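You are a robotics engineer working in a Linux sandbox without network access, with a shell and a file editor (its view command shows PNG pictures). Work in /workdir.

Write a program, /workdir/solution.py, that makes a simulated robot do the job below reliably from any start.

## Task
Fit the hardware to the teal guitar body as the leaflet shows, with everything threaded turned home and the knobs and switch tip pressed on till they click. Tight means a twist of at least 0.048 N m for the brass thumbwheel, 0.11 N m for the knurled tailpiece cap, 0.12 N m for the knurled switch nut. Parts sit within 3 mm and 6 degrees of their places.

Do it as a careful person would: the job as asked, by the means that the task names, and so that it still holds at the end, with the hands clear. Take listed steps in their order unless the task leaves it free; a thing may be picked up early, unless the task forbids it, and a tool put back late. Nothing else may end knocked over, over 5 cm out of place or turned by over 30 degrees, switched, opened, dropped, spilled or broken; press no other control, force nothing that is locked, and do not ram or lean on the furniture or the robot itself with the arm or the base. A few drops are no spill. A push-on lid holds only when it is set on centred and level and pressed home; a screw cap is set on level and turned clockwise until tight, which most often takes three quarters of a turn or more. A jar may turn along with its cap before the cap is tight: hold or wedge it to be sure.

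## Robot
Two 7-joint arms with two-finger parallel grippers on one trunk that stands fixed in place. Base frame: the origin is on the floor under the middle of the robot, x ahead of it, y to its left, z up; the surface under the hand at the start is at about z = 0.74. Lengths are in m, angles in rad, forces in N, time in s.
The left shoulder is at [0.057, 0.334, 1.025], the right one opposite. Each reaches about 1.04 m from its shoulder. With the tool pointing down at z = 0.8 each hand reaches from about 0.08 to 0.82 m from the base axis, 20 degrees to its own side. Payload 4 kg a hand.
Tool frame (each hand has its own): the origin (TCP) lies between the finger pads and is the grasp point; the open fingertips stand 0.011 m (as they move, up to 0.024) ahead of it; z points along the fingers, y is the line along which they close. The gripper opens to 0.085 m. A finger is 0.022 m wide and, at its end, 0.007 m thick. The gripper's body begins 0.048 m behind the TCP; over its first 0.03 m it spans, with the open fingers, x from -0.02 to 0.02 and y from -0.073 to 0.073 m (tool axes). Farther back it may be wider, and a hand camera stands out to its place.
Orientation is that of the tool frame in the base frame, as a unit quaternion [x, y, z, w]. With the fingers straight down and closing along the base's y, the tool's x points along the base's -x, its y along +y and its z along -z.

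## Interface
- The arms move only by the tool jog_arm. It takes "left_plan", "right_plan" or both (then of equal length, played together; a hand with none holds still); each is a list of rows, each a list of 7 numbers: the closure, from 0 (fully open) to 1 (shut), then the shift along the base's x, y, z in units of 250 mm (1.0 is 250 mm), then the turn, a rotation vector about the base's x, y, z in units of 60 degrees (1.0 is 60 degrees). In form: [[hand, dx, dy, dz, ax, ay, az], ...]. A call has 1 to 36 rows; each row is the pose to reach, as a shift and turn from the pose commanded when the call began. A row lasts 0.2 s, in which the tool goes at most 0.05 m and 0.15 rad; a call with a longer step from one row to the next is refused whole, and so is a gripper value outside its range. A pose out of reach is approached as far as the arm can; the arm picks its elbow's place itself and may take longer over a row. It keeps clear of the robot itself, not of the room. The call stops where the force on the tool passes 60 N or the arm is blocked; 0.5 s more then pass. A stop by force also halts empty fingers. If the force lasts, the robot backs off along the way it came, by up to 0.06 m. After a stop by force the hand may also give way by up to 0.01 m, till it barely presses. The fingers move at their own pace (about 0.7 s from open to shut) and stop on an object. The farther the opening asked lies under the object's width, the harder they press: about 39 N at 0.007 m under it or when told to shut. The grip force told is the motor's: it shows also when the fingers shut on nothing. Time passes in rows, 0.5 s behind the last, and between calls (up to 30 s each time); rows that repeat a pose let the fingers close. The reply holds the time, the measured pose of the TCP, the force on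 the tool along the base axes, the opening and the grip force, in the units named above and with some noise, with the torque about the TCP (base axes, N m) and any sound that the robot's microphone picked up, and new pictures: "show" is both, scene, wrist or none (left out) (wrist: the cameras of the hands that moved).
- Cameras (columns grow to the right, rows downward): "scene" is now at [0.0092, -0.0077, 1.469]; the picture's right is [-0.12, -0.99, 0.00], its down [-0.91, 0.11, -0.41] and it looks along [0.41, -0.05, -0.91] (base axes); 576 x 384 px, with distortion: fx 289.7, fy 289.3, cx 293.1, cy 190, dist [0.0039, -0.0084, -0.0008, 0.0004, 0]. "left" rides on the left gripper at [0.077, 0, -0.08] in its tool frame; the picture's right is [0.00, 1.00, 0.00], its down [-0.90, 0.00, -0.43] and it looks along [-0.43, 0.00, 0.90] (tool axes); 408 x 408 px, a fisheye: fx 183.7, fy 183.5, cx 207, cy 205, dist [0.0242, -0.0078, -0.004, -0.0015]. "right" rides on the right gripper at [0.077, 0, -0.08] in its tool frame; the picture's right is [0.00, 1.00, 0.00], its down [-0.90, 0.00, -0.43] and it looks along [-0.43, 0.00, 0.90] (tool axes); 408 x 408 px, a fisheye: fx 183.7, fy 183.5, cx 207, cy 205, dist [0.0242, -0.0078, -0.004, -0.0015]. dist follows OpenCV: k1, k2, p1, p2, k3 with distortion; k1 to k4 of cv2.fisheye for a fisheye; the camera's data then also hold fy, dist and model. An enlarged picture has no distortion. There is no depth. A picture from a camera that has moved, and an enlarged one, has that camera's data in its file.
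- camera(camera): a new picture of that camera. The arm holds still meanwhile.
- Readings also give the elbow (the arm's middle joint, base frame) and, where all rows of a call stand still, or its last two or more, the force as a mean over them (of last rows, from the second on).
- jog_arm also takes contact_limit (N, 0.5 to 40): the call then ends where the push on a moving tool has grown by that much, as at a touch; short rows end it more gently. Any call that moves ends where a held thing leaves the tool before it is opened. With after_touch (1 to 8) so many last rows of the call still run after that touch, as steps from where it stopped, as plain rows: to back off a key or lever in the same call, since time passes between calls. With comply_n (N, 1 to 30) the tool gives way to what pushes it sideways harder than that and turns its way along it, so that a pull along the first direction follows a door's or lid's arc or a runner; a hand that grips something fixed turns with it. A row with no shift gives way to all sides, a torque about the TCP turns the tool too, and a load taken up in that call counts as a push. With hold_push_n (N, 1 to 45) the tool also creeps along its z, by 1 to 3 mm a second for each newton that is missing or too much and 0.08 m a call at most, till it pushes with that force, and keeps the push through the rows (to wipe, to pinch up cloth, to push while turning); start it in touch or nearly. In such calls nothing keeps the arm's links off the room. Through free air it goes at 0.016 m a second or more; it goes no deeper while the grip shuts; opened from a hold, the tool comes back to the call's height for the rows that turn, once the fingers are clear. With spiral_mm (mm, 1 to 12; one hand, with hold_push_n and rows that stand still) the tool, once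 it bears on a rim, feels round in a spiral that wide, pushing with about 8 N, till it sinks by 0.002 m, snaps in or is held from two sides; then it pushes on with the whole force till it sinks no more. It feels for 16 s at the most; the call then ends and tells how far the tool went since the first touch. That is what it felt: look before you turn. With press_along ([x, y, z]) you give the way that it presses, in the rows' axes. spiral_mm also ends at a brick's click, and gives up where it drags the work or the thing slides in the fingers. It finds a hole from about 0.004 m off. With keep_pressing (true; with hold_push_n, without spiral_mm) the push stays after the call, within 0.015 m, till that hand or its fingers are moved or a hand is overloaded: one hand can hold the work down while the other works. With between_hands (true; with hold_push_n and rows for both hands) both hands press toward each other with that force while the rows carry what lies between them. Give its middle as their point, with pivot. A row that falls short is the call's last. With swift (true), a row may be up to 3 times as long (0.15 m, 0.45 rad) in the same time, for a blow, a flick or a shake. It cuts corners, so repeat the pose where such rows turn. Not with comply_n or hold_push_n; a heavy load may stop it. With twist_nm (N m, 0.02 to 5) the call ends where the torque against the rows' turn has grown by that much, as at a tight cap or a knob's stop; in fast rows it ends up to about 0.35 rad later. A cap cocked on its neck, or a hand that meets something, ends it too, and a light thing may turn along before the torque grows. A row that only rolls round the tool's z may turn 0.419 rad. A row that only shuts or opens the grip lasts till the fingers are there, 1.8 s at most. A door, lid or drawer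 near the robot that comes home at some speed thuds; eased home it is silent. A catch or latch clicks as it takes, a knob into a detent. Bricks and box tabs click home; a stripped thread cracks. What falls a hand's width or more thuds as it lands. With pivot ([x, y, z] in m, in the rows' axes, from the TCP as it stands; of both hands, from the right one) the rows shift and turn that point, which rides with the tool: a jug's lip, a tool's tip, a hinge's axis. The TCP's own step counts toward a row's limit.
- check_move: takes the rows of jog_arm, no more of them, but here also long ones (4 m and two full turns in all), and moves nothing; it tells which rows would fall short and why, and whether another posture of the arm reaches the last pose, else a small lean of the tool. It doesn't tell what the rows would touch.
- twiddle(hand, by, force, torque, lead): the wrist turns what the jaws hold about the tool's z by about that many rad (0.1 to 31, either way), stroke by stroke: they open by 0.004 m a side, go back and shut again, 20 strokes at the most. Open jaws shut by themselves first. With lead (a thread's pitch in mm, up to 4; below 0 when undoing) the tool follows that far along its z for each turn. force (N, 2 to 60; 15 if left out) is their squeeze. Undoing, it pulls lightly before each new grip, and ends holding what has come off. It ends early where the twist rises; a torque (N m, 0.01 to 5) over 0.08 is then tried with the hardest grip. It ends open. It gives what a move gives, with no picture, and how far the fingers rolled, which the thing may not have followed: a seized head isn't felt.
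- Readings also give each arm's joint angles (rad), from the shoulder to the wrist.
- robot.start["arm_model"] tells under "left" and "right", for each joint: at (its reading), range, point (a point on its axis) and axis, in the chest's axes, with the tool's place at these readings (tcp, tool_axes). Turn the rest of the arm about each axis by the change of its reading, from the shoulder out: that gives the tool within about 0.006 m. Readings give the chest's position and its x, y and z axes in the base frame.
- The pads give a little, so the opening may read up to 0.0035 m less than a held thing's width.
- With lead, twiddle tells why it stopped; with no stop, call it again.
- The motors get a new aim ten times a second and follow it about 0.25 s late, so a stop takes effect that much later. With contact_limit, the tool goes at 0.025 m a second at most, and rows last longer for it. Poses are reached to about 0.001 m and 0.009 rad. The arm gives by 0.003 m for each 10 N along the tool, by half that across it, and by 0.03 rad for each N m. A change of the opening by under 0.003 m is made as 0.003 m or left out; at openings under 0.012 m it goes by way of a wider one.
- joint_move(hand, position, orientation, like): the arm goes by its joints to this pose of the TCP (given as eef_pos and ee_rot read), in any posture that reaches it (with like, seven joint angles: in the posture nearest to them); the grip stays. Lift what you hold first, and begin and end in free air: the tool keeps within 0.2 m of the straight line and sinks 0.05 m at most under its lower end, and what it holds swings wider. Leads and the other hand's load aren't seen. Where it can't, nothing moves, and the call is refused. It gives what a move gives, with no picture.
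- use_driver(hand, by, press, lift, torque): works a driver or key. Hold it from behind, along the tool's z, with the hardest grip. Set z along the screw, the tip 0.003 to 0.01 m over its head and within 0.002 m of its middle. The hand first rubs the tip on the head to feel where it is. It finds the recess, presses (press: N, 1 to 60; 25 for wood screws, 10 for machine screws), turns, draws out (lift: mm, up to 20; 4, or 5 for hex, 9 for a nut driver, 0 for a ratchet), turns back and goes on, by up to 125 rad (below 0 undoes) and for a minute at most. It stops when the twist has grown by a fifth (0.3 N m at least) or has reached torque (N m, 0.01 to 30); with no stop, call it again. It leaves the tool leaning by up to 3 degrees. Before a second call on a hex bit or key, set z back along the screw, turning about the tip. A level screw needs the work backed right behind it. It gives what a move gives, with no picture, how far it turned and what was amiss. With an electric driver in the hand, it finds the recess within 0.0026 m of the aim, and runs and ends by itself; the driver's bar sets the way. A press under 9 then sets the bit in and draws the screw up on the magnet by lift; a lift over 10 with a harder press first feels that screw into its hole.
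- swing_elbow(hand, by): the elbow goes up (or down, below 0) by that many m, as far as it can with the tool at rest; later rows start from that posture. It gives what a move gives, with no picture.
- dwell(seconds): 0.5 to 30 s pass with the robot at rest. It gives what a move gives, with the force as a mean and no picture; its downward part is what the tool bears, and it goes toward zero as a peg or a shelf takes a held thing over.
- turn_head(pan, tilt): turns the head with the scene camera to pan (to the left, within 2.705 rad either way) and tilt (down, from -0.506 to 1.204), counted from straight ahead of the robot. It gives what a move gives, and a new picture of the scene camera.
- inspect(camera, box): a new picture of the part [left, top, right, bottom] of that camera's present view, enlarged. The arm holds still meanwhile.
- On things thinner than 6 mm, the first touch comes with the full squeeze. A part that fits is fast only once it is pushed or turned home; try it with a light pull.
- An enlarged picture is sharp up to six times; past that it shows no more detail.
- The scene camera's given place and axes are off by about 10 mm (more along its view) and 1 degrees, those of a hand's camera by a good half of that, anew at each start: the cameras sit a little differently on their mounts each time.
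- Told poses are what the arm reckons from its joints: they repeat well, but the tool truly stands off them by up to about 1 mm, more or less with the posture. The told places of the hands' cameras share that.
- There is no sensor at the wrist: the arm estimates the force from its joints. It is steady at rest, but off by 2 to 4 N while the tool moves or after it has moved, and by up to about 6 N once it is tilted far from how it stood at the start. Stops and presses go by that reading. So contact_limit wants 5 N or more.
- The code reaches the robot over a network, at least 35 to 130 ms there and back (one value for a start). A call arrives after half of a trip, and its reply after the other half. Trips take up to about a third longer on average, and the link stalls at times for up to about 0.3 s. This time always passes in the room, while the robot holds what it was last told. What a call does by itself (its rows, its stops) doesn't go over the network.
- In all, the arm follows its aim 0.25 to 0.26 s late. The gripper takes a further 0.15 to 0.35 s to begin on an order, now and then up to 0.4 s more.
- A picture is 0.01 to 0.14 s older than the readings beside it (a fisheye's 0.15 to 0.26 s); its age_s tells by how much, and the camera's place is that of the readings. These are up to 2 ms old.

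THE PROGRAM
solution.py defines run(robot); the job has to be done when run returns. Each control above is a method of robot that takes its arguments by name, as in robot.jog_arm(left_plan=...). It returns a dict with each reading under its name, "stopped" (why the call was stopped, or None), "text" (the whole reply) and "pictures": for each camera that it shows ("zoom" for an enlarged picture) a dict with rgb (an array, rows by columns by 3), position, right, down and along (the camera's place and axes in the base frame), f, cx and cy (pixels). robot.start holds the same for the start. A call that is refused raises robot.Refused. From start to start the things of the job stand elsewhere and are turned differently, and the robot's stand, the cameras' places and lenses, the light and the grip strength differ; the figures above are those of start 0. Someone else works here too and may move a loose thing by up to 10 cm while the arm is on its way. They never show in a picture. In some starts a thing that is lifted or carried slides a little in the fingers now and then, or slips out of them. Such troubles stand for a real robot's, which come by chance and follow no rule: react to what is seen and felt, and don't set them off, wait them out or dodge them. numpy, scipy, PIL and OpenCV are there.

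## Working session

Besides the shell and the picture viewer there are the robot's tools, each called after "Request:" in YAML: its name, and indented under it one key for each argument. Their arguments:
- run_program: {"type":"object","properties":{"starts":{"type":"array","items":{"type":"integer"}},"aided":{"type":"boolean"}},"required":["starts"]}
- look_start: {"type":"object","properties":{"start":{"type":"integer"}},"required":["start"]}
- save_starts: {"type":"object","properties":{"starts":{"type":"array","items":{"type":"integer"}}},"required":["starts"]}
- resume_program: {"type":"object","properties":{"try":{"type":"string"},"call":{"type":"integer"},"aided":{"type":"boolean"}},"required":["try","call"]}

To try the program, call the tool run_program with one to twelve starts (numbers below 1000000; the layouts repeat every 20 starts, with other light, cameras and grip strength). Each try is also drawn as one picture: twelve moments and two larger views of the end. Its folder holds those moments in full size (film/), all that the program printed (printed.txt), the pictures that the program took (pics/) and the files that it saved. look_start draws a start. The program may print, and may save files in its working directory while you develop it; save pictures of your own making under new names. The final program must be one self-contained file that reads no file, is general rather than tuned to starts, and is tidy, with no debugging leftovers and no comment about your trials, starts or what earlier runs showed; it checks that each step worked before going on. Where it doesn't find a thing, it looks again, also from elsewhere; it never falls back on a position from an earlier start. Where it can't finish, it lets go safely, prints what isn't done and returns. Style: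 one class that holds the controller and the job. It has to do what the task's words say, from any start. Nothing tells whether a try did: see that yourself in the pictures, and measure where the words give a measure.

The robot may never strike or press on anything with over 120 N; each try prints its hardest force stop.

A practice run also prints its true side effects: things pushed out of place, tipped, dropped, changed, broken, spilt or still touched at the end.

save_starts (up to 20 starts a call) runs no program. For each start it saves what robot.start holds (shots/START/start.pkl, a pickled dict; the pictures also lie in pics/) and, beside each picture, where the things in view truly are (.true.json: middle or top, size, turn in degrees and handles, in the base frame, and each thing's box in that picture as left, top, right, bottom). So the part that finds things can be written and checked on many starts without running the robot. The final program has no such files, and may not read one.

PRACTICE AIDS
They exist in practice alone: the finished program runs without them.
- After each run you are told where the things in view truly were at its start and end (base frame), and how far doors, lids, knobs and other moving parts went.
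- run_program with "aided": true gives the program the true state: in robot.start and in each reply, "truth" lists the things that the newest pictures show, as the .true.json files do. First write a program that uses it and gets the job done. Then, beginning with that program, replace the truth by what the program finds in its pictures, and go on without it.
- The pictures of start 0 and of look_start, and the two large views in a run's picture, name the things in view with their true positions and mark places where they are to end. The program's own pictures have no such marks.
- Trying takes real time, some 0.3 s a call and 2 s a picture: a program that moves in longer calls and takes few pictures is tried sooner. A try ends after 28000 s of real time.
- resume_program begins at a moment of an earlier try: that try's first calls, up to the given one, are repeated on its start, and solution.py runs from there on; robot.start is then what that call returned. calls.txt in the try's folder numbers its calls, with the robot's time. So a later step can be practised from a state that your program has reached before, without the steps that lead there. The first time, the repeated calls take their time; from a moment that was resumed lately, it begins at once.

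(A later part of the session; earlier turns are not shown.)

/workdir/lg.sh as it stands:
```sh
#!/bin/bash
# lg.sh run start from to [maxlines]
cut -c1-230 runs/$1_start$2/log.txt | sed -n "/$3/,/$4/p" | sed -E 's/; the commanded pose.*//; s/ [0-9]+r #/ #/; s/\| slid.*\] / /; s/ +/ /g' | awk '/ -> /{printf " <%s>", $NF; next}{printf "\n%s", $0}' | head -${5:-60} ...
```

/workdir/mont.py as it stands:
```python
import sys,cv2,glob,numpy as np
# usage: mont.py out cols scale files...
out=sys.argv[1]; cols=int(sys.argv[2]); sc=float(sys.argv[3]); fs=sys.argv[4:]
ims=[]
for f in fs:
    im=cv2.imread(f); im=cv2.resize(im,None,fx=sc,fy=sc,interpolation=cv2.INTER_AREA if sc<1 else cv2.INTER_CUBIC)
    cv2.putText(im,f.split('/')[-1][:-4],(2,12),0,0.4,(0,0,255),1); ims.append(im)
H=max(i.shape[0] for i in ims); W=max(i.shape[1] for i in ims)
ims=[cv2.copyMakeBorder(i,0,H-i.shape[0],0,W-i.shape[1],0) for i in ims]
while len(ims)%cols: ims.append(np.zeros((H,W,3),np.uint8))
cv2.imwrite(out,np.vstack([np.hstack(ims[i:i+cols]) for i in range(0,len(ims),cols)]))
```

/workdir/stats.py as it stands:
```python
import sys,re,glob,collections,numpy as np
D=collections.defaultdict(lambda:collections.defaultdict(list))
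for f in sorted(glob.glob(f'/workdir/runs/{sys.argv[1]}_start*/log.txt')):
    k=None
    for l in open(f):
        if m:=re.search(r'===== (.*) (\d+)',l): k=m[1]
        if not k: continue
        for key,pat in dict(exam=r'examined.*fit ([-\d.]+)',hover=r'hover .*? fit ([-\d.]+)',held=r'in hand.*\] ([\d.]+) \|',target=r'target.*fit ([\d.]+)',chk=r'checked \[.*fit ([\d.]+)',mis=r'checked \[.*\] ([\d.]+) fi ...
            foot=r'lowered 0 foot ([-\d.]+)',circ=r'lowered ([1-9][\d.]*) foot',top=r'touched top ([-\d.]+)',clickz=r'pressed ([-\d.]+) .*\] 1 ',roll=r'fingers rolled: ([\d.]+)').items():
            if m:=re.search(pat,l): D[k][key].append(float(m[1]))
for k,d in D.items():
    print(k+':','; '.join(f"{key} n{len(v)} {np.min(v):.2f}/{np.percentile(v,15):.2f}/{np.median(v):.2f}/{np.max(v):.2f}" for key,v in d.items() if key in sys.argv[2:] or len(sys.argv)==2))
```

Request:
run_program:
  starts: [32,33,34,35,36,37,38,39,40,41,42,43]

```text
start 32: the program ran to its end; ended at 1394 s after 766 calls; force stops 0; side effects: none; picture: runs/025_start32/film.png
truly, at the start (base frame, m): teal guitar body middle [0.583, 0.037, 0.774], turned -92.0 degrees; grey foam pad middle [0.545, -0.267, 0.754], turned 23.0 degrees; silver neck pickup middle [0.64, -0.258, 0.762], turned 0.0 degrees; cream pickup ring middle [0.79, -0.271, 0.75], turned -73.0 degrees; grey foam pad middle [0.521, -0.356, 0.754], turned 72.0 degrees; black bridge pickup middle [0.603, -0.456, 0.754], turned -68.0 degrees; cream pickup ring middle [0.78, -0.373, 0.751], turned 142.0 degrees; saddle bridge middle [0.655, 0.41, 0.754], turned 0.0 degrees; tailpiece bar middle [0.735, 0.455, 0.755], turned 153.0 degrees; round jack plate middle [0.846, 0.329, 0.753],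 turned -176.0 degrees; cream switch washer middle [0.485, -0.24, 0.756], turned -180.0 degrees; brass thumbwheel middle [0.58, 0.455, 0.757], turned -180.0 degrees; knurled tailpiece cap middle [0.606, 0.355, 0.755], turned -112.0 degrees; brass thumbwheel middle [0.58, 0.405, 0.757], turned -180.0 degrees; knurled tailpiece cap middle [0.615, 0.288, 0.755], turned 66.0 degrees; black volume knob middle [0.5, 0.458, 0.756], turned 180.0 degrees
truly, at the end (base frame, m): teal guitar body middle [0.582, 0.039, 0.774], turned -92.0 degrees; grey foam pad middle [0.581, -0.017, 0.764], turned -92.0 degrees; silver neck pickup middle [0.581, -0.017, 0.784], turned -92.0 degrees; cream pickup ring middle [0.584, 0.07, 0.788], turned -91.0 degrees; grey foam pad middle [0.584, 0.069, 0.764], turned 88.0 degrees; black bridge pickup middle [0.584, 0.069, 0.784], turned -91.0 degrees; cream pickup ring middle [0.581, -0.017, 0.788], turned 88.0 degrees; saddle bridge middle [0.585, 0.12, 0.798], turned 88.0 degrees; tailpiece bar middle [0.587, 0.169, 0.794], turned 88.0 degrees; round jack plate middle [0.516, 0.216, 0.777], turned 120.0 degrees; cream switch washer middle [0.488, -0.018, 0.785], turned -179.0 degrees; brass thumbwheel middle [0.548, 0.122, 0.79], turned 135.0 degrees; knurled tailpiece cap middle [0.628, 0.167, 0.808], turned -146.0 degrees; brass thumbwheel middle [0.622, 0.119, 0.79], turned 163.0 degrees; knurled tailpiece cap middle [0.546, 0.17, 0.808], turned 76.0 degrees; black volume knob middle [0.48, 0.081, 0.795], turned 133.0 degrees
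Setback: the silver pickup has moved.
All parts are fitted.

start 33: the program ran to its end; ended at 1468 s after 753 calls; force stops 0; side effects: none; picture: runs/025_start33/film.png
truly, at the start (base frame, m): teal guitar body middle [0.57, 0.077, 0.774], turned -89.0 degrees; grey foam pad middle [0.505, -0.208, 0.754], turned 0.0 degrees; silver neck pickup middle [0.59, -0.208, 0.762], turned 0.0 degrees; cream pickup ring middle [0.739, -0.244, 0.75], turned -17.0 degrees; grey foam pad middle [0.496, -0.324, 0.754], turned 144.0 degrees; black bridge pickup middle [0.533, -0.41, 0.754], turned -120.0 degrees; cream pickup ring middle [0.731, -0.351, 0.75], turned -119.0 degrees; saddle bridge middle [0.622, 0.529, 0.754], turned -32.0 degrees; tailpiece bar middle [0.675, 0.46, 0.755], turned 0.0 degrees; round jack plate middle [0.667, 0.358, 0.761], turned -37.0 degrees; cream switch washer middle [0.435, -0.19, 0.756], turned 180.0 degrees; brass thumbwheel middle [0.53, 0.505, 0.757], turned -180.0 degrees; knurled tailpiece cap middle [0.588, 0.335, 0.755], turned 16.0 degrees; brass thumbwheel middle [0.53, 0.455, 0.757], turned 180.0 degrees; knurled tailpiece cap middle [0.498, 0.362, 0.755], turned 47.0 degrees; black volume knob middle [0.572, 0.451, 0.756], turned -178.0 degrees
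truly, at the end (base frame, m): teal guitar body middle [0.572, 0.08, 0.774], turned -90.0 degrees; grey foam pad middle [0.573, 0.024, 0.764], turned -90.0 degrees; silver neck pickup middle [0.572, 0.024, 0.784], turned -90.0 degrees; cream pickup ring middle [0.573, 0.024, 0.788], turned -90.0 degrees; grey foam pad middle [0.572, 0.11, 0.764], turned 90.0 degrees; black bridge pickup middle [0.572, 0.11, 0.784], turned -90.0 degrees; cream pickup ring middle [0.573, 0.11, 0.788], turned 90.0 degrees; saddle bridge middle [0.571, 0.162, 0.798], turned -90.0 degrees; tailpiece bar middle [0.572, 0.21, 0.794], turned 90.0 degrees; round jack plate middle [0.5, 0.253, 0.777], turned -52.0 degrees; cream switch washer middle [0.48, 0.02, 0.785], turned -109.0 degrees; brass thumbwheel middle [0.609, 0.162, 0.79], turned 154.0 degrees; knurled tailpiece cap middle [0.612, 0.21, 0.808], turned 19.0 degrees; brass thumbwheel middle [0.535, 0.162, 0.79], turned 137.0 degrees; knurled tailpiece cap middle [0.53, 0.21, 0.808], turned 29.0 degrees; black volume knob middle [0.468, 0.119, 0.795], turned 137.0 degrees
Setback: the foam pad slipped out of the fingers.
All parts are fitted.

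start 34: the program ran to its end; ended at 1386 s after 758 calls; force stops 0; side effects: none; picture: runs/025_start34/film.png
truly, at the start (base frame, m): teal guitar body middle [0.461, -0.008, 0.774], turned -90.0 degrees; grey foam pad middle [0.422, -0.288, 0.754], turned 142.0 degrees; silver neck pickup middle [0.49, -0.308, 0.762], turned 0.0 degrees; cream pickup ring middle [0.57, -0.295, 0.752], turned 33.0 degrees; grey foam pad middle [0.607, -0.469, 0.752], turned 169.0 degrees; black bridge pickup middle [0.448, -0.507, 0.754], turned -43.0 degrees; cream pickup ring middle [0.627, -0.39, 0.751], turned -91.0 degrees; saddle bridge middle [0.461, 0.409, 0.754], turned 178.0 degrees; tailpiece bar middle [0.629, 0.331, 0.754], turned -113.0 degrees; round jack plate middle [0.656, 0.25, 0.753], turned -41.0 degrees; cream switch washer middle [0.335, -0.29, 0.756], turned 180.0 degrees; brass thumbwheel middle [0.43, 0.405, 0.757], turned 180.0 degrees; knurled tailpiece cap middle [0.369, 0.277, 0.755], turned 79.0 degrees; brass thumbwheel middle [0.43, 0.355, 0.757], turned 180.0 degrees; knurled tailpiece cap middle [0.4, 0.252, 0.755], turned 5.0 degrees; black volume knob middle [0.526, 0.417, 0.756], turned 63.0 degrees
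truly, at the end (base frame, m): teal guitar body middle [0.46, -0.005, 0.774], turned -90.0 degrees; grey foam pad middle [0.46, 0.025, 0.764], turned 90.0 degrees; silver neck pickup middle [0.461, -0.061, 0.784], turned -90.0 degrees; cream pickup ring middle [0.46, 0.025, 0.788], turned 90.0 degrees; grey foam pad middle [0.461, -0.061, 0.764], turned 92.0 degrees; black bridge pickup middle [0.46, 0.025, 0.784], turned -89.0 degrees; cream pickup ring middle [0.461, -0.061, 0.788], turned -90.0 degrees; saddle bridge middle [0.459, 0.077, 0.798], turned -89.0 degrees; tailpiece bar middle [0.459, 0.125, 0.794], turned -90.0 degrees; round jack plate middle [0.387, 0.169, 0.777], turned -72.0 degrees; cream switch washer middle [0.368, -0.065, 0.785], turned 38.0 degrees; brass thumbwheel middle [0.497, 0.077, 0.79], turned 135.0 degrees; knurled tailpiece cap middle [0.419, 0.125, 0.808], turned 66.0 degrees; brass thumbwheel middle [0.423, 0.077, 0.79], turned 135.0 degrees; black volume knob middle [0.37, -0.013, 0.795], turned 4.0 degrees; black volume knob middle [0.356, 0.033, 0.795], turned 53.0 degrees
Setback: the tailpiece cap has moved.
All parts are fitted.

start 35: the program ran to its end; ended at 1362 s after 972 calls; force stops 0; side effects: none; picture: runs/025_start35/film.png
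truly, at the start (base frame, m): teal guitar body middle [0.451, 0.091, 0.774], turned -91.0 degrees; grey foam pad middle [0.437, -0.164, 0.754], turned 88.0 degrees; silver neck pickup middle [0.478, -0.221, 0.762], turned 82.0 degrees; cream pickup ring middle [0.578, -0.205, 0.752], turned 0.0 degrees; grey foam pad middle [0.405, -0.312, 0.754], turned 0.0 degrees; black bridge pickup middle [0.491, -0.289, 0.762], turned -105.0 degrees; cream pickup ring middle [0.605, -0.326, 0.752], turned 45.0 degrees; saddle bridge middle [0.53, 0.434, 0.754], turned -164.0 degrees; tailpiece bar middle [0.61, 0.515, 0.755], turned 149.0 degrees; round jack plate middle [0.677, 0.386, 0.753], turned -178.0 degrees; cream switch washer middle [0.335, -0.19, 0.756], turned 180.0 degrees; brass thumbwheel middle [0.43, 0.505, 0.757], turned 180.0 degrees; knurled tailpiece cap middle [0.385, 0.391, 0.755], turned -85.0 degrees; brass thumbwheel middle [0.43, 0.455, 0.757], turned 180.0 degrees; knurled tailpiece cap middle [0.512, 0.356, 0.755], turned -71.0 degrees; black volume knob middle [0.479, 0.537, 0.754], turned 20.0 degrees
truly, at the end (base frame, m): teal guitar body middle [0.451, 0.091, 0.774], turned -91.0 degrees; grey foam pad middle [0.452, 0.122, 0.764], turned 90.0 degrees; silver neck pickup middle [0.45, 0.036, 0.784], turned 89.0 degrees; cream pickup ring middle [0.505, -0.13, 0.773], turned -43.0 degrees; grey foam pad middle [0.45, 0.035, 0.764], turned -91.0 degrees; black bridge pickup middle [0.452, 0.122, 0.784], turned -92.0 degrees; cream pickup ring middle [0.452, 0.122, 0.788], turned 89.0 degrees; saddle bridge middle [0.53, 0.434, 0.754], turned -164.0 degrees; tailpiece bar middle [0.61, 0.515, 0.755], turned 149.0 degrees; round jack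 plate middle [0.677, 0.386, 0.753], turned -178.0 degrees; cream switch washer middle [0.335, -0.19, 0.756], turned 180.0 degrees; brass thumbwheel middle [0.43, 0.505, 0.757], turned 180.0 degrees; knurled tailpiece cap middle [0.385, 0.391, 0.755], turned -85.0 degrees; brass thumbwheel middle [0.43, 0.455, 0.757], turned 180.0 degrees; knurled tailpiece cap middle [0.512, 0.356, 0.755], turned -71.0 degrees; black volume knob middle [0.479, 0.537, 0.754], turned 20.0 degrees
Setback: the pickup ring slipped out of the fingers.
Setback: the pickup ring isn't where it was expected.
Setback: the pickup ring wasn't found.
Setback: the pickup ring isn't where it was expected.
Setback: the pickup ring isn't where it was expected.
Setback: the pickup ring isn't where it was expected.
Setback: the pickup ring isn't where it was expected.
Setback: the pickup ring wasn't found.
Setback: the pickup ring isn't where it was expected.
Setback: the pickup ring isn't where it was expected.
Setback: the pickup ring isn't where it was expected.
Setback: the pickup ring isn't where it was expected.
Setback: the pickup ring isn't where it was expected.
Setback: the pickup ring isn't where it was expected.
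Setback: the pickup ring isn't where it was expected.
Setback: the pickup ring isn't where it was expected.
Setback: the pickup ring isn't where it was expected.
Setback: the pickup ring isn't where it was expected.
Setback: the pickup ring isn't where it was expected.
Setback: the pickup ring isn't where it was expected.
Setback: the pickup ring isn't where it was expected.
Setback: the pickup ring isn't where it was expected.
Setback: the pickup ring isn't where it was expected.
Setback: the pickup ring isn't where it was expected.
Not done: pickup ring, thumbwheel, thumbwheel, tailpiece, saddle bridge, tailpiece cap, tailpiece cap, jack plate, switch washer, switch nut, amber knob, amber knob, black knob, black knob, switch tip.

start 36: the program ran to its end; ended at 1456 s after 791 calls; force stops 0; side effects: none; picture: runs/025_start36/film.png
truly, at the start (base frame, m): teal guitar body middle [0.565, 0.135, 0.774], turned -90.0 degrees; grey foam pad middle [0.519, -0.147, 0.754], turned 47.0 degrees; silver neck pickup middle [0.59, -0.158, 0.762], turned 0.0 degrees; cream pickup ring middle [0.678, -0.155, 0.752], turned 0.0 degrees; grey foam pad middle [0.426, -0.276, 0.754], turned -85.0 degrees; black bridge pickup middle [0.58, -0.297, 0.762], turned -2.0 degrees; cream pickup ring middle [0.712, -0.275, 0.752], turned -91.0 degrees; saddle bridge middle [0.628, 0.491, 0.754], turned 175.0 degrees; tailpiece bar middle [0.714, 0.529, 0.755], turned 88.0 degrees; round jack plate middle [0.64, 0.415, 0.761], turned 180.0 degrees; cream switch washer middle [0.435, -0.14, 0.756], turned 180.0 degrees; brass thumbwheel middle [0.53, 0.555, 0.757], turned 180.0 degrees; brass thumbwheel middle [0.53, 0.505, 0.757], turned 180.0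 degrees; knurled tailpiece cap middle [0.497, 0.439, 0.755], turned -58.0 degrees; black volume knob middle [0.47, 0.575, 0.756], turned 100.0 degrees; black volume knob middle [0.491, 0.513, 0.756], turned 151.0 degrees
truly, at the end (base frame, m): teal guitar body middle [0.567, 0.123, 0.774], turned -90.0 degrees; silver neck pickup middle [0.567, 0.068, 0.784], turned -90.0 degrees; cream pickup ring middle [0.567, 0.155, 0.788], turned 90.0 degrees; black bridge pickup middle [0.567, 0.154, 0.784], turned -90.0 degrees; cream pickup ring middle [0.568, 0.069, 0.788], turned -90.0 degrees; saddle bridge middle [0.567, 0.206, 0.798], turned 90.0 degrees; tailpiece bar middle [0.566, 0.254, 0.794], turned 90.0 degrees; round jack plate middle [0.495, 0.298, 0.777], turned 180.0 degrees; cream switch washer middle [0.474, 0.064, 0.785], turned -59.0 degrees; knurled tailpiece cap middle [0.526, 0.253, 0.808], turned -100.0 degrees; knurled tailpiece cap middle [0.608, 0.254, 0.808], turned -101.0 degrees; black volume knob middle [0.463, 0.162, 0.795], turned 41.0 degrees; black volume knob middle [0.477, 0.115, 0.795], turned 105.0 degrees; orange tone knob middle [0.449, 0.209, 0.795], turned 0.0 degrees; orange tone knob middle [0.453, 0.257, 0.795], turned 151.0 degrees; knurled switch nut middle [0.475, 0.063, 0.789], turned -161.0 degrees
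Setback: there was no room for the fingers at the tailpiece cap.
All parts are fitted.

start 37: the program ran to its end; ended at 1388 s after 742 calls; force stops 0; side effects: none; picture: runs/025_start37/film.png
truly, at the start (base frame, m): teal guitar body middle [0.515, 0.035, 0.774], turned -90.0 degrees; grey foam pad middle [0.455, -0.258, 0.754], turned 0.0 degrees; silver neck pickup middle [0.54, -0.258, 0.762], turned 0.0 degrees; cream pickup ring middle [0.628, -0.255, 0.752], turned 0.0 degrees; grey foam pad middle [0.402, -0.391, 0.754], turned -20.0 degrees; black bridge pickup middle [0.49, -0.459, 0.754], turned -92.0 degrees; cream pickup ring middle [0.654, -0.41, 0.751], turned 61.0 degrees; saddle bridge middle [0.536, 0.399, 0.754], turned 24.0 degrees; tailpiece bar middle [0.662, 0.408, 0.755], turned -87.0 degrees; round jack plate middle [0.598, 0.291, 0.761], turned 129.0 degrees; cream switch washer middle [0.385, -0.24, 0.756], turned -180.0 degrees; brass thumbwheel middle [0.48, 0.455, 0.757], turned 180.0 degrees; knurled tailpiece cap middle [0.476, 0.308, 0.755], turned 45.0 degrees; brass thumbwheel middle [0.48, 0.405, 0.757], turned -180.0 degrees; knurled tailpiece cap middle [0.551, 0.321, 0.755], turned -95.0 degrees; black volume knob middle [0.534, 0.468, 0.756], turned -7.0 degrees
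truly, at the end (base frame, m): teal guitar body middle [0.515, 0.037, 0.774], turned -90.0 degrees; grey foam pad middle [0.515, -0.019, 0.764], turned -90.0 degrees; silver neck pickup middle [0.515, -0.019, 0.784], turned -90.0 degrees; cream pickup ring middle [0.515, 0.066, 0.788], turned -90.0 degrees; grey foam pad middle [0.514, 0.067, 0.764], turned -90.0 degrees; black bridge pickup middle [0.515, 0.067, 0.784], turned -90.0 degrees; cream pickup ring middle [0.515, -0.019, 0.788], turned 90.0 degrees; saddle bridge middle [0.515, 0.118, 0.798], turned 90.0 degrees; tailpiece bar middle [0.516, 0.167, 0.794], turned -90.0 degrees; round jack plate middle [0.444, 0.211, 0.777], turned 144.0 degrees; cream switch washer middle [0.422, -0.022, 0.785], turned 151.0 degrees; brass thumbwheel middle [0.552, 0.119, 0.79], turned 135.0 degrees; knurled tailpiece cap middle [0.557, 0.166, 0.808], turned 16.0 degrees; brass thumbwheel middle [0.478, 0.119, 0.79], turned 150.0 degrees; knurled tailpiece cap middle [0.475, 0.167, 0.808], turned -138.0 degrees; black volume knob middle [0.425, 0.029, 0.795], turned -67.0 degrees
All parts are fitted.

start 38: the program ran to its end; ended at 1393 s after 766 calls; force stops 0; side effects: none; picture: runs/025_start38/film.png
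truly, at the start (base frame, m): teal guitar body middle [0.441, -0.014, 0.774], turned -88.0 degrees; grey foam pad middle [0.413, -0.324, 0.754], turned 122.0 degrees; silver neck pickup middle [0.49, -0.308, 0.762], turned 0.0 degrees; cream pickup ring middle [0.578, -0.305, 0.752], turned 0.0 degrees; grey foam pad middle [0.392, -0.443, 0.754], turned -64.0 degrees; black bridge pickup middle [0.502, -0.43, 0.762], turned 8.0 degrees; cream pickup ring middle [0.605, -0.468, 0.75], turned 149.0 degrees; saddle bridge middle [0.505, 0.36, 0.754], turned 0.0 degrees; tailpiece bar middle [0.643, 0.402, 0.75], turned -2.0 degrees; round jack plate middle [0.713, 0.26, 0.753], turned 54.0 degrees; cream switch washer middle [0.335, -0.29, 0.756], turned 180.0 degrees; brass thumbwheel middle [0.43, 0.405, 0.757], turned 180.0 degrees; knurled tailpiece cap middle [0.464, 0.311, 0.755], turned -151.0 degrees; brass thumbwheel middle [0.43, 0.355, 0.757], turned 180.0 degrees; knurled tailpiece cap middle [0.383, 0.274, 0.755], turned 80.0 degrees; black volume knob middle [0.367, 0.364, 0.756], turned -85.0 degrees
truly, at the end (base frame, m): teal guitar body middle [0.441, -0.013, 0.774], turned -88.0 degrees; grey foam pad middle [0.441, 0.017, 0.764], turned 92.0 degrees; silver neck pickup middle [0.443, -0.069, 0.784], turned -88.0 degrees; cream pickup ring middle [0.441, 0.017, 0.788], turned -88.0 degrees; grey foam pad middle [0.445, -0.07, 0.764], turned -88.0 degrees; black bridge pickup middle [0.441, 0.017, 0.784], turned 92.0 degrees; cream pickup ring middle [0.444, -0.069, 0.788], turned 92.0 degrees; saddle bridge middle [0.438, 0.069, 0.798], turned 92.0 degrees; tailpiece bar middle [0.437, 0.118, 0.794], turned -88.0 degrees; round jack plate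 middle [0.364, 0.158, 0.777], turned 13.0 degrees; cream switch washer middle [0.351, -0.076, 0.785], turned 89.0 degrees; brass thumbwheel middle [0.402, 0.068, 0.79], turned 122.0 degrees; knurled tailpiece cap middle [0.478, 0.118, 0.808], turned 164.0 degrees; brass thumbwheel middle [0.476, 0.07, 0.79], turned 153.0 degrees; knurled tailpiece cap middle [0.396, 0.116, 0.808], turned 37.0 degrees; black volume knob middle [0.352, -0.024, 0.795], turned -128.0 degrees
All parts are fitted.

start 39: the program ran to its end; ended at 1147 s after 793 calls; force stops 0; side effects: none; picture: runs/025_start39/film.png
truly, at the start (base frame, m): teal guitar body middle [0.452, 0.036, 0.774], turned -91.0 degrees; grey foam pad middle [0.438, -0.273, 0.754], turned -174.0 degrees; silver neck pickup middle [0.49, -0.258, 0.762], turned 0.0 degrees; cream pickup ring middle [0.604, -0.269, 0.752], turned 75.0 degrees; grey foam pad middle [0.382, -0.344, 0.754], turned 177.0 degrees; black bridge pickup middle [0.496, -0.394, 0.762], turned -147.0 degrees; cream pickup ring middle [0.597, -0.395, 0.752], turned 29.0 degrees; saddle bridge middle [0.515, 0.419, 0.754], turned 128.0 degrees; tailpiece bar middle [0.575, 0.41, 0.755], turned 0.0 degrees; round jack plate middle [0.673, 0.318, 0.753], turned 72.0 degrees; cream switch washer middle [0.335, -0.24, 0.756], turned 180.0 degrees; brass thumbwheel middle [0.43, 0.455, 0.757], turned 180.0 degrees; knurled tailpiece cap middle [0.51, 0.293, 0.755], turned 42.0 degrees; brass thumbwheel middle [0.43, 0.405, 0.757], turned 180.0 degrees; knurled tailpiece cap middle [0.396, 0.371, 0.755], turned 87.0 degrees; black volume knob middle [0.322, 0.433, 0.756], turned 164.0 degrees
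truly, at the end (base frame, m): teal guitar body middle [0.452, 0.036, 0.774], turned -91.0 degrees; grey foam pad middle [0.451, -0.02, 0.764], turned -91.0 degrees; silver neck pickup middle [0.49, -0.258, 0.762], turned 0.0 degrees; cream pickup ring middle [0.604, -0.269, 0.752], turned 75.0 degrees; grey foam pad middle [0.453, 0.066, 0.764], turned 89.0 degrees; black bridge pickup middle [0.496, -0.394, 0.762], turned -147.0 degrees; cream pickup ring middle [0.597, -0.395, 0.752], turned 29.0 degrees; saddle bridge middle [0.515, 0.419, 0.754], turned 128.0 degrees; tailpiece bar middle [0.575, 0.41, 0.755], turned 0.0 degrees; round jack plate middle [0.673, 0.318, 0.753], turned 72.0 degrees; cream switch washer middle [0.335, -0.24, 0.756], turned -180.0 degrees; brass thumbwheel middle [0.43, 0.455, 0.757], turned 180.0 degrees; knurled tailpiece cap middle [0.51, 0.293, 0.755], turned 42.0 degrees; brass thumbwheel middle [0.43, 0.405, 0.757], turned 180.0 degrees; knurled tailpiece cap middle [0.396, 0.371, 0.755], turned 87.0 degrees; black volume knob middle [0.322, 0.433, 0.756], turned 164.0 degrees
Setback: the foam pad isn't in its place.
Setback: the foam pad isn't where it was expected.
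Setback: the foam pad isn't where it was expected.
Setback: the foam pad isn't where it was expected.
Setback: the fingers missed the foam pad.
Setback: the foam pad isn't where it was expected.
Setback: the foam pad isn't where it was expected.
Setback: the foam pad wasn't found.
Setback: the foam pad can't be slid.
Setback: the foam pad can't be slid.
Setback: the foam pad can't be slid.
Setback: the foam pad can't be slid.
Setback: the foam pad can't be slid.
Setback: the foam pad can't be slid.
Setback: the foam pad can't be slid.
Setback: the foam pad can't be slid.
Setback: the foam pad can't be slid.
Setback: the foam pad can't be slid.
Setback: the foam pad can't be slid.
Setback: the foam pad can't be slid.
Setback: the foam pad can't be slid.
Setback: the foam pad can't be slid.
Setback: the foam pad can't be slid.
Setback: the foam pad can't be slid.
Not done: foam pad, black pickup, silver pickup, pickup ring, pickup ring, thumbwheel, thumbwheel, tailpiece, saddle bridge, tailpiece cap, tailpiece cap, jack plate, switch washer, switch nut, amber knob, amber knob, black knob, black knob, switch tip.

start 40: the program ran to its end; ended at 1448 s after 775 calls; force stops 0; side effects: none; picture: runs/025_start40/film.png
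truly, at the start (base frame, m): teal guitar body middle [0.465, -0.015, 0.774], turned -90.0 degrees; grey foam pad middle [0.405, -0.308, 0.754], turned 0.0 degrees; silver neck pickup middle [0.486, -0.323, 0.762], turned 0.0 degrees; cream pickup ring middle [0.61, -0.304, 0.752], turned 163.0 degrees; grey foam pad middle [0.386, -0.475, 0.751], turned 126.0 degrees; black bridge pickup middle [0.483, -0.492, 0.754], turned 99.0 degrees; cream pickup ring middle [0.589, -0.452, 0.752], turned -140.0 degrees; saddle bridge middle [0.505, 0.36, 0.754], turned 0.0 degrees; tailpiece bar middle [0.607, 0.379, 0.755], turned 92.0 degrees; round jack plate middle [0.599, 0.271, 0.761], turned 66.0 degrees; cream switch washer middle [0.335, -0.29, 0.756], turned 180.0 degrees; brass thumbwheel middle [0.43, 0.405, 0.757], turned 180.0 degrees; knurled tailpiece cap middle [0.488, 0.234, 0.755], turned -131.0 degrees; brass thumbwheel middle [0.43, 0.355, 0.757], turned 180.0 degrees; knurled tailpiece cap middle [0.474, 0.301, 0.755], turned -26.0 degrees; black volume knob middle [0.556, 0.439, 0.753], turned -9.0 degrees
truly, at the end (base frame, m): teal guitar body middle [0.464, -0.014, 0.774], turned -90.0 degrees; grey foam pad middle [0.464, 0.016, 0.764], turned -90.0 degrees; silver neck pickup middle [0.464, -0.07, 0.784], turned -90.0 degrees; cream pickup ring middle [0.464, 0.015, 0.788], turned 89.0 degrees; grey foam pad middle [0.465, -0.07, 0.764], turned 90.0 degrees; black bridge pickup middle [0.464, 0.016, 0.784], turned 90.0 degrees; cream pickup ring middle [0.464, -0.071, 0.788], turned -90.0 degrees; saddle bridge middle [0.464, 0.067, 0.798], turned 90.0 degrees; tailpiece bar middle [0.464, 0.116, 0.794], turned 90.0 degrees; round jack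 plate middle [0.393, 0.16, 0.777], turned 51.0 degrees; cream switch washer middle [0.371, -0.074, 0.785], turned -92.0 degrees; brass thumbwheel middle [0.501, 0.068, 0.79], turned 135.0 degrees; knurled tailpiece cap middle [0.423, 0.116, 0.808], turned -113.0 degrees; brass thumbwheel middle [0.427, 0.068, 0.79], turned 135.0 degrees; knurled tailpiece cap middle [0.505, 0.116, 0.808], turned -73.0 degrees; black volume knob middle [0.374, -0.022, 0.795], turned 6.0 degrees
Setback: the left arm fell 102 mm short.
All parts are fitted.

start 41: the program ran to its end; ended at 1406 s after 778 calls; force stops 0; side effects: none; picture: runs/025_start41/film.png
truly, at the start (base frame, m): teal guitar body middle [0.465, 0.142, 0.774], turned -89.0 degrees; grey foam pad middle [0.405, -0.158, 0.754], turned 0.0 degrees; silver neck pickup middle [0.49, -0.158, 0.762], turned 0.0 degrees; cream pickup ring middle [0.578, -0.155, 0.752], turned 0.0 degrees; grey foam pad middle [0.343, -0.309, 0.754], turned 110.0 degrees; black bridge pickup middle [0.49, -0.262, 0.762], turned 0.0 degrees; cream pickup ring middle [0.577, -0.279, 0.752], turned 35.0 degrees; saddle bridge middle [0.505, 0.51, 0.754], turned 0.0 degrees; tailpiece bar middle [0.607, 0.487, 0.755], turned 177.0 degrees; round jack plate middle [0.683, 0.432, 0.753], turned 134.0 degrees; cream switch washer middle [0.335, -0.14, 0.756], turned 180.0 degrees; brass thumbwheel middle [0.43, 0.555, 0.757], turned 180.0 degrees; knurled tailpiece cap middle [0.405, 0.447, 0.755], turned -144.0 degrees; brass thumbwheel middle [0.43, 0.505, 0.757], turned 180.0 degrees; knurled tailpiece cap middle [0.48, 0.438, 0.755], turned 177.0 degrees; black volume knob middle [0.396, 0.577, 0.756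], turned -2.0 degrees
truly, at the end (base frame, m): teal guitar body middle [0.465, 0.144, 0.774], turned -89.0 degrees; grey foam pad middle [0.467, 0.088, 0.764], turned -89.0 degrees; silver neck pickup middle [0.467, 0.088, 0.784], turned -89.0 degrees; cream pickup ring middle [0.467, 0.088, 0.788], turned -89.0 degrees; grey foam pad middle [0.464, 0.174, 0.764], turned -91.0 degrees; black bridge pickup middle [0.464, 0.174, 0.784], turned -89.0 degrees; cream pickup ring middle [0.465, 0.175, 0.788], turned 91.0 degrees; saddle bridge middle [0.464, 0.226, 0.798], turned -88.0 degrees; tailpiece bar middle [0.462, 0.274, 0.794], turned 92.0 degrees; round jack plate middle [0.39, 0.316, 0.777], turned 134.0 degrees; cream switch washer middle [0.374, 0.082, 0.785], turned -148.0 degrees; brass thumbwheel middle [0.5, 0.227, 0.79], turned 139.0 degrees; knurled tailpiece cap middle [0.421, 0.273, 0.808], turned 171.0 degrees; brass thumbwheel middle [0.426, 0.225, 0.79], turned 155.0 degrees; knurled tailpiece cap middle [0.503, 0.275, 0.808], turned 133.0 degrees; black volume knob middle [0.375, 0.134, 0.795], turned -60.0 degrees
Setback: the foam pad has moved.
All parts are fitted.

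start 42: the program ran to its end; ended at 1651 s after 882 calls; force stops 0; side effects: none; picture: runs/025_start42/film.png
truly, at the start (base frame, m): teal guitar body middle [0.515, -0.015, 0.774], turned -90.0 degrees; grey foam pad middle [0.456, -0.309, 0.754], turned 2.0 degrees; silver neck pickup middle [0.541, -0.271, 0.762], turned 87.0 degrees; cream pickup ring middle [0.659, -0.312, 0.752], turned 170.0 degrees; grey foam pad middle [0.427, -0.407, 0.754], turned 166.0 degrees; black bridge pickup middle [0.58, -0.502, 0.754], turned 13.0 degrees; cream pickup ring middle [0.682, -0.459, 0.75], turned -87.0 degrees; saddle bridge middle [0.551, 0.359, 0.754], turned -3.0 degrees; tailpiece bar middle [0.637, 0.409, 0.755], turned -30.0 degrees; round jack plate middle [0.617, 0.254, 0.761], turned 65.0 degrees; cream switch washer middle [0.386, -0.294, 0.756], turned -178.0 degrees; brass thumbwheel middle [0.479, 0.408, 0.757], turned 177.0 degrees; knurled tailpiece cap middle [0.499, 0.306, 0.755], turned 132.0 degrees; brass thumbwheel middle [0.476, 0.358, 0.757], turned 177.0 degrees; knurled tailpiece cap middle [0.494, 0.225, 0.748], turned 176.0 degrees; black volume knob middle [0.428, 0.428, 0.756], turned -43.0 degrees
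truly, at the end (base frame, m): teal guitar body middle [0.517, -0.027, 0.774], turned -90.0 degrees; silver neck pickup middle [0.518, -0.083, 0.784], turned 90.0 degrees; cream pickup ring middle [0.517, 0.003, 0.788], turned 90.0 degrees; black bridge pickup middle [0.517, 0.003, 0.784], turned 90.0 degrees; cream pickup ring middle [0.518, -0.083, 0.788], turned -90.0 degrees; saddle bridge middle [0.517, 0.055, 0.798], turned 90.0 degrees; tailpiece bar middle [0.517, 0.103, 0.794], turned -90.0 degrees; round jack plate middle [0.445, 0.146, 0.777], turned 50.0 degrees; cream switch washer middle [0.424, -0.087, 0.785], turned 48.0 degrees; brass thumbwheel middle [0.554, 0.055, 0.79], turned 132.0 degrees; knurled tailpiece cap middle [0.558, 0.103, 0.808], turned 84.0 degrees; brass thumbwheel middle [0.48, 0.055, 0.79], turned 146.0 degrees; knurled tailpiece cap middle [0.476, 0.103, 0.808], turned -170.0 degrees; black volume knob middle [0.427, -0.036, 0.795], turned -75.0 degrees; black volume knob middle [0.413, 0.011, 0.795], turned 158.0 degrees; orange tone knob middle [0.403, 0.106, 0.795], turned 140.0 degrees
Setback: there was no room for the fingers at the tailpiece cap.
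Setback: the amber knob slipped out of the fingers.
Setback: the black knob slipped out of the fingers.
All parts are fitted.

start 43: the program ran to its end; ended at 2072 s after 1207 calls; force stops 0; side effects: pressed on chest with the arm or base; picture: runs/025_start43/film.png
truly, at the start (base frame, m): teal guitar body middle [0.504, 0.088, 0.774], turned -90.0 degrees; grey foam pad middle [0.455, -0.208, 0.754], turned 0.0 degrees; silver neck pickup middle [0.515, -0.191, 0.762], turned 166.0 degrees; cream pickup ring middle [0.608, -0.227, 0.752], turned -5.0 degrees; grey foam pad middle [0.422, -0.352, 0.754], turned -70.0 degrees; black bridge pickup middle [0.54, -0.411, 0.754], turned 178.0 degrees; cream pickup ring middle [0.649, -0.367, 0.749], turned 104.0 degrees; saddle bridge middle [0.564, 0.487, 0.754], turned -170.0 degrees; tailpiece bar middle [0.653, 0.422, 0.755], turned 154.0 degrees; round jack plate middle [0.59, 0.365, 0.761], turned 180.0 degrees; cream switch washer middle [0.385, -0.19, 0.756], turned 180.0 degrees; brass thumbwheel middle [0.48, 0.505, 0.757], turned 180.0 degrees; knurled tailpiece cap middle [0.455, 0.392, 0.755], turned -14.0 degrees; brass thumbwheel middle [0.48, 0.455, 0.757], turned 180.0 degrees; knurled tailpiece cap middle [0.54, 0.375, 0.755], turned 166.0 degrees; black volume knob middle [0.409, 0.538, 0.753], turned 38.0 degrees
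truly, at the end (base frame, m): teal guitar body middle [0.504, 0.09, 0.774], turned -90.0 degrees; grey foam pad middle [0.504, 0.034, 0.764], turned 90.0 degrees; silver neck pickup middle [0.505, 0.034, 0.784], turned 90.0 degrees; cream pickup ring middle [0.504, 0.12, 0.788], turned -90.0 degrees; grey foam pad middle [0.505, 0.12, 0.764], turned -90.0 degrees; black bridge pickup middle [0.504, 0.12, 0.784], turned 90.0 degrees; cream pickup ring middle [0.504, 0.034, 0.788], turned 90.0 degrees; saddle bridge middle [0.504, 0.172, 0.798], turned -90.0 degrees; tailpiece bar middle [0.505, 0.221, 0.794], turned 90.0 degrees; round jack plate middle [0.432, 0.264, 0.777], turned 164.0 degrees; cream switch washer middle [0.413, 0.03, 0.785], turned -145.0 degrees; brass thumbwheel middle [0.541, 0.172, 0.79], turned 150.0 degrees; knurled tailpiece cap middle [0.463, 0.22, 0.808], turned -43.0 degrees; brass thumbwheel middle [0.467, 0.172, 0.79], turned 137.0 degrees; knurled tailpiece cap middle [0.545, 0.22, 0.808], turned 140.0 degrees; black volume knob middle [0.414, 0.083, 0.795], turned -89.0 degrees
Setback: the saddle bridge slipped out of the fingers.
Setback: the switch tip has come off.
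Setback: the switch tip can't be slid.
Setback: there was no room for the fingers at the switch tip.
Setback: the switch tip isn't where it was expected.
Setback: there was no room for the fingers at the switch tip.
Setback: the switch tip can't be slid.
Setback: there was no room for the fingers at the switch tip.
Setback: the switch tip isn't where it was expected.
Setback: there was no room for the fingers at the switch tip.
Setback: the switch tip isn't where it was expected.
Setback: the switch tip isn't where it was expected.
Setback: the switch tip wasn't found.
Setback: the switch tip lies the other way round.
Setback: the switch tip isn't where it was expected.
Setback: the switch tip lies the other way round.
Setback: the right arm was stopped: stopped in row 13 (right hand): the arm was blocked (upper arm on something outside); the commanded pose is now the measured one.
Setback: the right arm was stopped: stopped in row 15 (right hand): the arm was blocked (upper arm on something outside); the commanded pose is now the measured one.
Setback: the right arm was stopped: stopped in row 16 (right hand): the arm was blocked (upper arm on something outside); the commanded pose is now the measured one.
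Setback: the right arm was stopped: stopped in row 17 (right hand): the arm was blocked (upper arm on something outside); the commanded pose is now the measured one.
Setback: the right arm was stopped: stopped in row 18 (right hand): the arm was blocked (upper arm on something outside); the commanded pose is now the measured one.
Setback: the switch tip isn't where it was expected.
Setback: the right arm fell 16 mm short.
Not done: switch tip.
```

```bash
cd /workdir && ./lg.sh 025 39 "===== foam pad 1" "XXXX" 32; ls runs/025_start39/*.jpg | head -30 | xargs -n1 basename | tr '\n' ' '
```

```text
[141s #122] ===== foam pad 1
[148s #128] target [-0.12 -0.57 -0.03] -0.13 fit 0.90 <008_target>
[155s #134] examined foam pad [ 437.6 -273.69 752.25] [ 0.63 -0.02 -0.78] tilt 0.00 fit 0.89 colour 0.00 <009_examine>
[160s #137] hover [ 0.33 -0.15 0.36] fit 0.92 yaw, tip 0.11 [0. 0. 0.] cost 3.30 (75.6, 65.6) True depth 6.80 <010_hover>
[163s #139] gripped 44.90 36.70 short 0.45 [-0.37 0.27 -2.16 -0.01 0.11 0. ]
[168s #143] in hand [-0.39 -0.11 0.35] [ 0.01 -1.93 -0.07] 0.82 0.84 w 44.90 <011_held>
[168s #143] target [-0.22 -0.11 -1.02] -0.04 fit 0.79 <012_target>
[170s #144] over entry [ 0.77 0.22 -9.75 0.19 -0.1 -0.1 ] yaw 1.55
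[172s #145] lowered 0 foot -9.14 wanted -6.62 [0.02 0.22] [2.3, -2.6, -1.5] 44.90
[177s #150] checked [0.08 0. 0.99] 0.33 fit 0.59 colour 0.00 <013_check>
[182s #156] checked again [ -0.17 0.15 -0.22 -0. -0. -178.37] 0.12 fit 0.60 0.85 <014_recheck>
[182s #156] SETBACK the foam pad isn't in its place  <015_search>
[223s #185] found foam pad [452.4 62.74 785. ] tilt 27.90 fit 0.68 effort 2 <016_search>
[260s #191] target [-0.16 -0.31 -0.36] -0.01 fit 0.96 <017_target>
[265s #197] examined foam pad [454.38 64.61 783.16] [ 1.99 1.88 -1.84] tilt 28.07 fit 0.57 colour 0.00 <018_examine>
[265s #197] SETBACK the foam pad isn't where it was expected  <019_search> <020_search> <021_search>
[364s #274] found foam pad [453.46 67.28 787.65] tilt 6.22 fit 0.64 effort 1 <022_search>
[373s #280] target [0.08 0.64 0.42] 0.01 fit 0.92 <023_target>
[379s #286] examined foam pad [453.51 67.99 788.46] [0.05 0.7 0.81] tilt 0.00 fit 0.48 colour 0.00 <024_examine>
[379s #286] SETBACK the foam pad isn't where it was expected  <025_search>
[420s #315] found foam pad [450.53 -18.43 787.44] tilt 5.60 fit 0.65 effort 1 <026_search>
[429s #321] target [-0.14 -0.3 -0.17] -0.02 fit 0.87 <027_target>
[434s #327] examined foam pad [454.24 -21.38 791.26] [ 3.72 -2.95 3.83] tilt 2.66 fit 0.60 colour 0.00 <028_examine>
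[434s #327] SETBACK the foam pad isn't where it was expected  <029_search>
[471s #356] found foam pad [452.32 62.68 785.49] tilt 27.46 fit 0.68 effort 2 <030_search>
[509s #362] target [-0.1 -0.28 0.01] 0.02 fit 0.91 <031_target>
[514s #368] examined foam pad [456.11 64.08 791.62] [3.8 1.41 6.13] tilt 0.77 fit 0.65 colour 0.00 <032_examine>
[520s #371] hover [ 1.25 -0.73 0.2 ] fit 0.56 yaw, tip -0.02 [-0.01 -0.01 -0. ] cost 0.34 (43.6, 33.6) True depth 6.80 <033_hover>
[523s #373] gripped 0.00 28.70 short -0.29 [ 0.23 0.46 -0.16 -0.05 -0.08 -0.08]
[523s #373] SETBACK the fingers missed the foam pad  <034_search>
[561s #403] found foam pad [450.5 -18.6 787.65] tilt 5.55 fit 0.65 effort 1 <035_search>

000_stock.jpg 001_stock.jpg 002_target.jpg 003_examine.jpg 004_hover.jpg 005_held.jpg 006_target.jpg 007_check.jpg 008_target.jpg 009_examine.jpg 010_hover.jpg 011_held.jpg 012_target.jpg 013_check.jpg 014_recheck.jpg 015_search.jpg 016_search.jpg 017_target.jpg 018_examine.jpg 019_search.jpg 020_search.jpg 021_search.jpg 022_search.jpg 023_target.jpg 024_examine.jpg 025_search.jpg 026_search.jpg 027_target.jpg 028_examine.jpg 029_search.jpg 
```

```bash
cd /workdir && python3 mont.py /tmp/m.png 1 1.0 runs/025_start39/014_recheck.jpg && python3 stats.py 025 chk mis exam hover held target
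```

```text
foam pad: target n71 0.77/0.89/0.94/0.98; exam n47 0.48/0.69/0.86/0.97; hover n26 0.11/0.89/0.92/0.96; held n24 0.81/0.82/0.84/0.90; chk n25 0.59/0.94/0.98/1.00; mis n25 0.05/0.18/0.27/0.59
black pickup: target n22 0.91/0.92/0.93/0.98; exam n11 0.74/0.78/0.82/0.86; hover n11 0.84/0.86/0.88/0.91; held n11 0.80/0.81/0.83/0.86; chk n11 0.81/0.82/0.85/0.88; mis n11 0.07/0.13/0.27/0.57
silver pickup: target n23 0.82/0.91/0.94/0.98; exam n12 0.71/0.73/0.77/0.80; hover n12 0.08/0.83/0.86/0.91; held n12 0.30/0.83/0.85/0.88; chk n11 0.80/0.84/0.86/0.89; mis n11 0.12/0.17/0.28/0.58
pickup ring: target n62 0.59/0.76/0.89/0.96; exam n43 0.09/0.33/0.71/0.91; hover n22 0.77/0.84/0.92/0.96; held n21 0.84/0.87/0.89/0.93; chk n21 0.82/0.88/0.94/0.95; mis n21 0.15/0.26/0.38/0.57
thumbwheel: target n40 0.69/0.81/0.83/0.87; exam n20 0.66/0.83/0.88/0.92; hover n20 0.92/0.92/0.94/0.96; held n20 0.90/0.91/0.94/0.96; chk n20 0.80/0.81/0.83/0.85; mis n20 0.09/0.25/0.43/0.80
tailpiece: target n20 0.62/0.68/0.72/0.79; exam n11 0.69/0.73/0.80/0.88; hover n11 0.83/0.87/0.88/0.93; held n10 0.73/0.78/0.84/0.87; chk n10 0.78/0.78/0.81/0.85; mis n10 0.08/0.11/0.18/0.28
saddle bridge: target n21 0.52/0.62/0.74/0.82; exam n11 0.76/0.77/0.79/0.86; hover n11 0.76/0.81/0.84/0.89; held n10 0.76/0.81/0.83/0.87; chk n10 0.84/0.85/0.86/0.90; mis n10 0.08/0.21/0.23/0.30
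tailpiece cap: target n41 0.72/0.81/0.86/0.91; exam n25 0.71/0.77/0.81/0.89; hover n23 0.42/0.85/0.91/0.97; held n20 0.85/0.90/0.92/0.97; chk n20 0.65/0.81/0.86/0.93; mis n20 0.09/0.12/0.24/0.47
jack plate: target n20 0.78/0.93/0.95/1.00; exam n10 0.70/0.76/0.80/0.82; hover n10 0.81/0.83/0.85/0.92; held n10 0.77/0.79/0.85/0.93; chk n10 0.86/0.90/0.93/0.94; mis n10 0.15/0.19/0.22/0.39
switch washer: target n20 0.69/0.76/0.80/0.83; exam n10 0.75/0.91/0.93/0.95; hover n10 0.92/0.94/0.96/0.98; held n10 0.86/0.89/0.94/0.97; chk n10 0.88/0.89/0.92/0.97; mis n10 0.09/0.16/0.20/0.44
switch nut: target n20 0.73/0.76/0.78/0.83; exam n10 0.79/0.82/0.88/0.92; hover n10 0.87/0.93/0.94/0.96; held n10 0.87/0.89/0.90/0.96; chk n10 0.85/0.89/0.92/0.95; mis n10 0.22/0.27/0.46/0.69
amber knob: target n41 0.72/0.88/0.93/0.96; exam n21 0.80/0.87/0.90/0.97; hover n21 0.87/0.88/0.91/0.95; held n20 0.90/0.93/0.94/0.97; chk n20 0.86/0.91/0.94/0.97; mis n20 0.04/0.08/0.13/0.50
black knob: target n42 0.73/0.85/0.87/0.96; exam n22 0.75/0.87/0.91/0.95; hover n22 0.84/0.87/0.91/0.97; held n20 0.84/0.89/0.91/0.95; chk n20 0.79/0.82/0.89/0.94; mis n20 0.05/0.17/0.26/0.48
switch tip: target n23 0.68/0.72/0.76/0.81; exam n30 0.19/0.45/0.87/0.95; hover n18 0.77/0.79/0.83/0.97; held n10 0.84/0.84/0.88/0.94; chk n9 0.84/0.90/0.90/0.94; mis n9 0.12/0.16/0.19/0.36
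```

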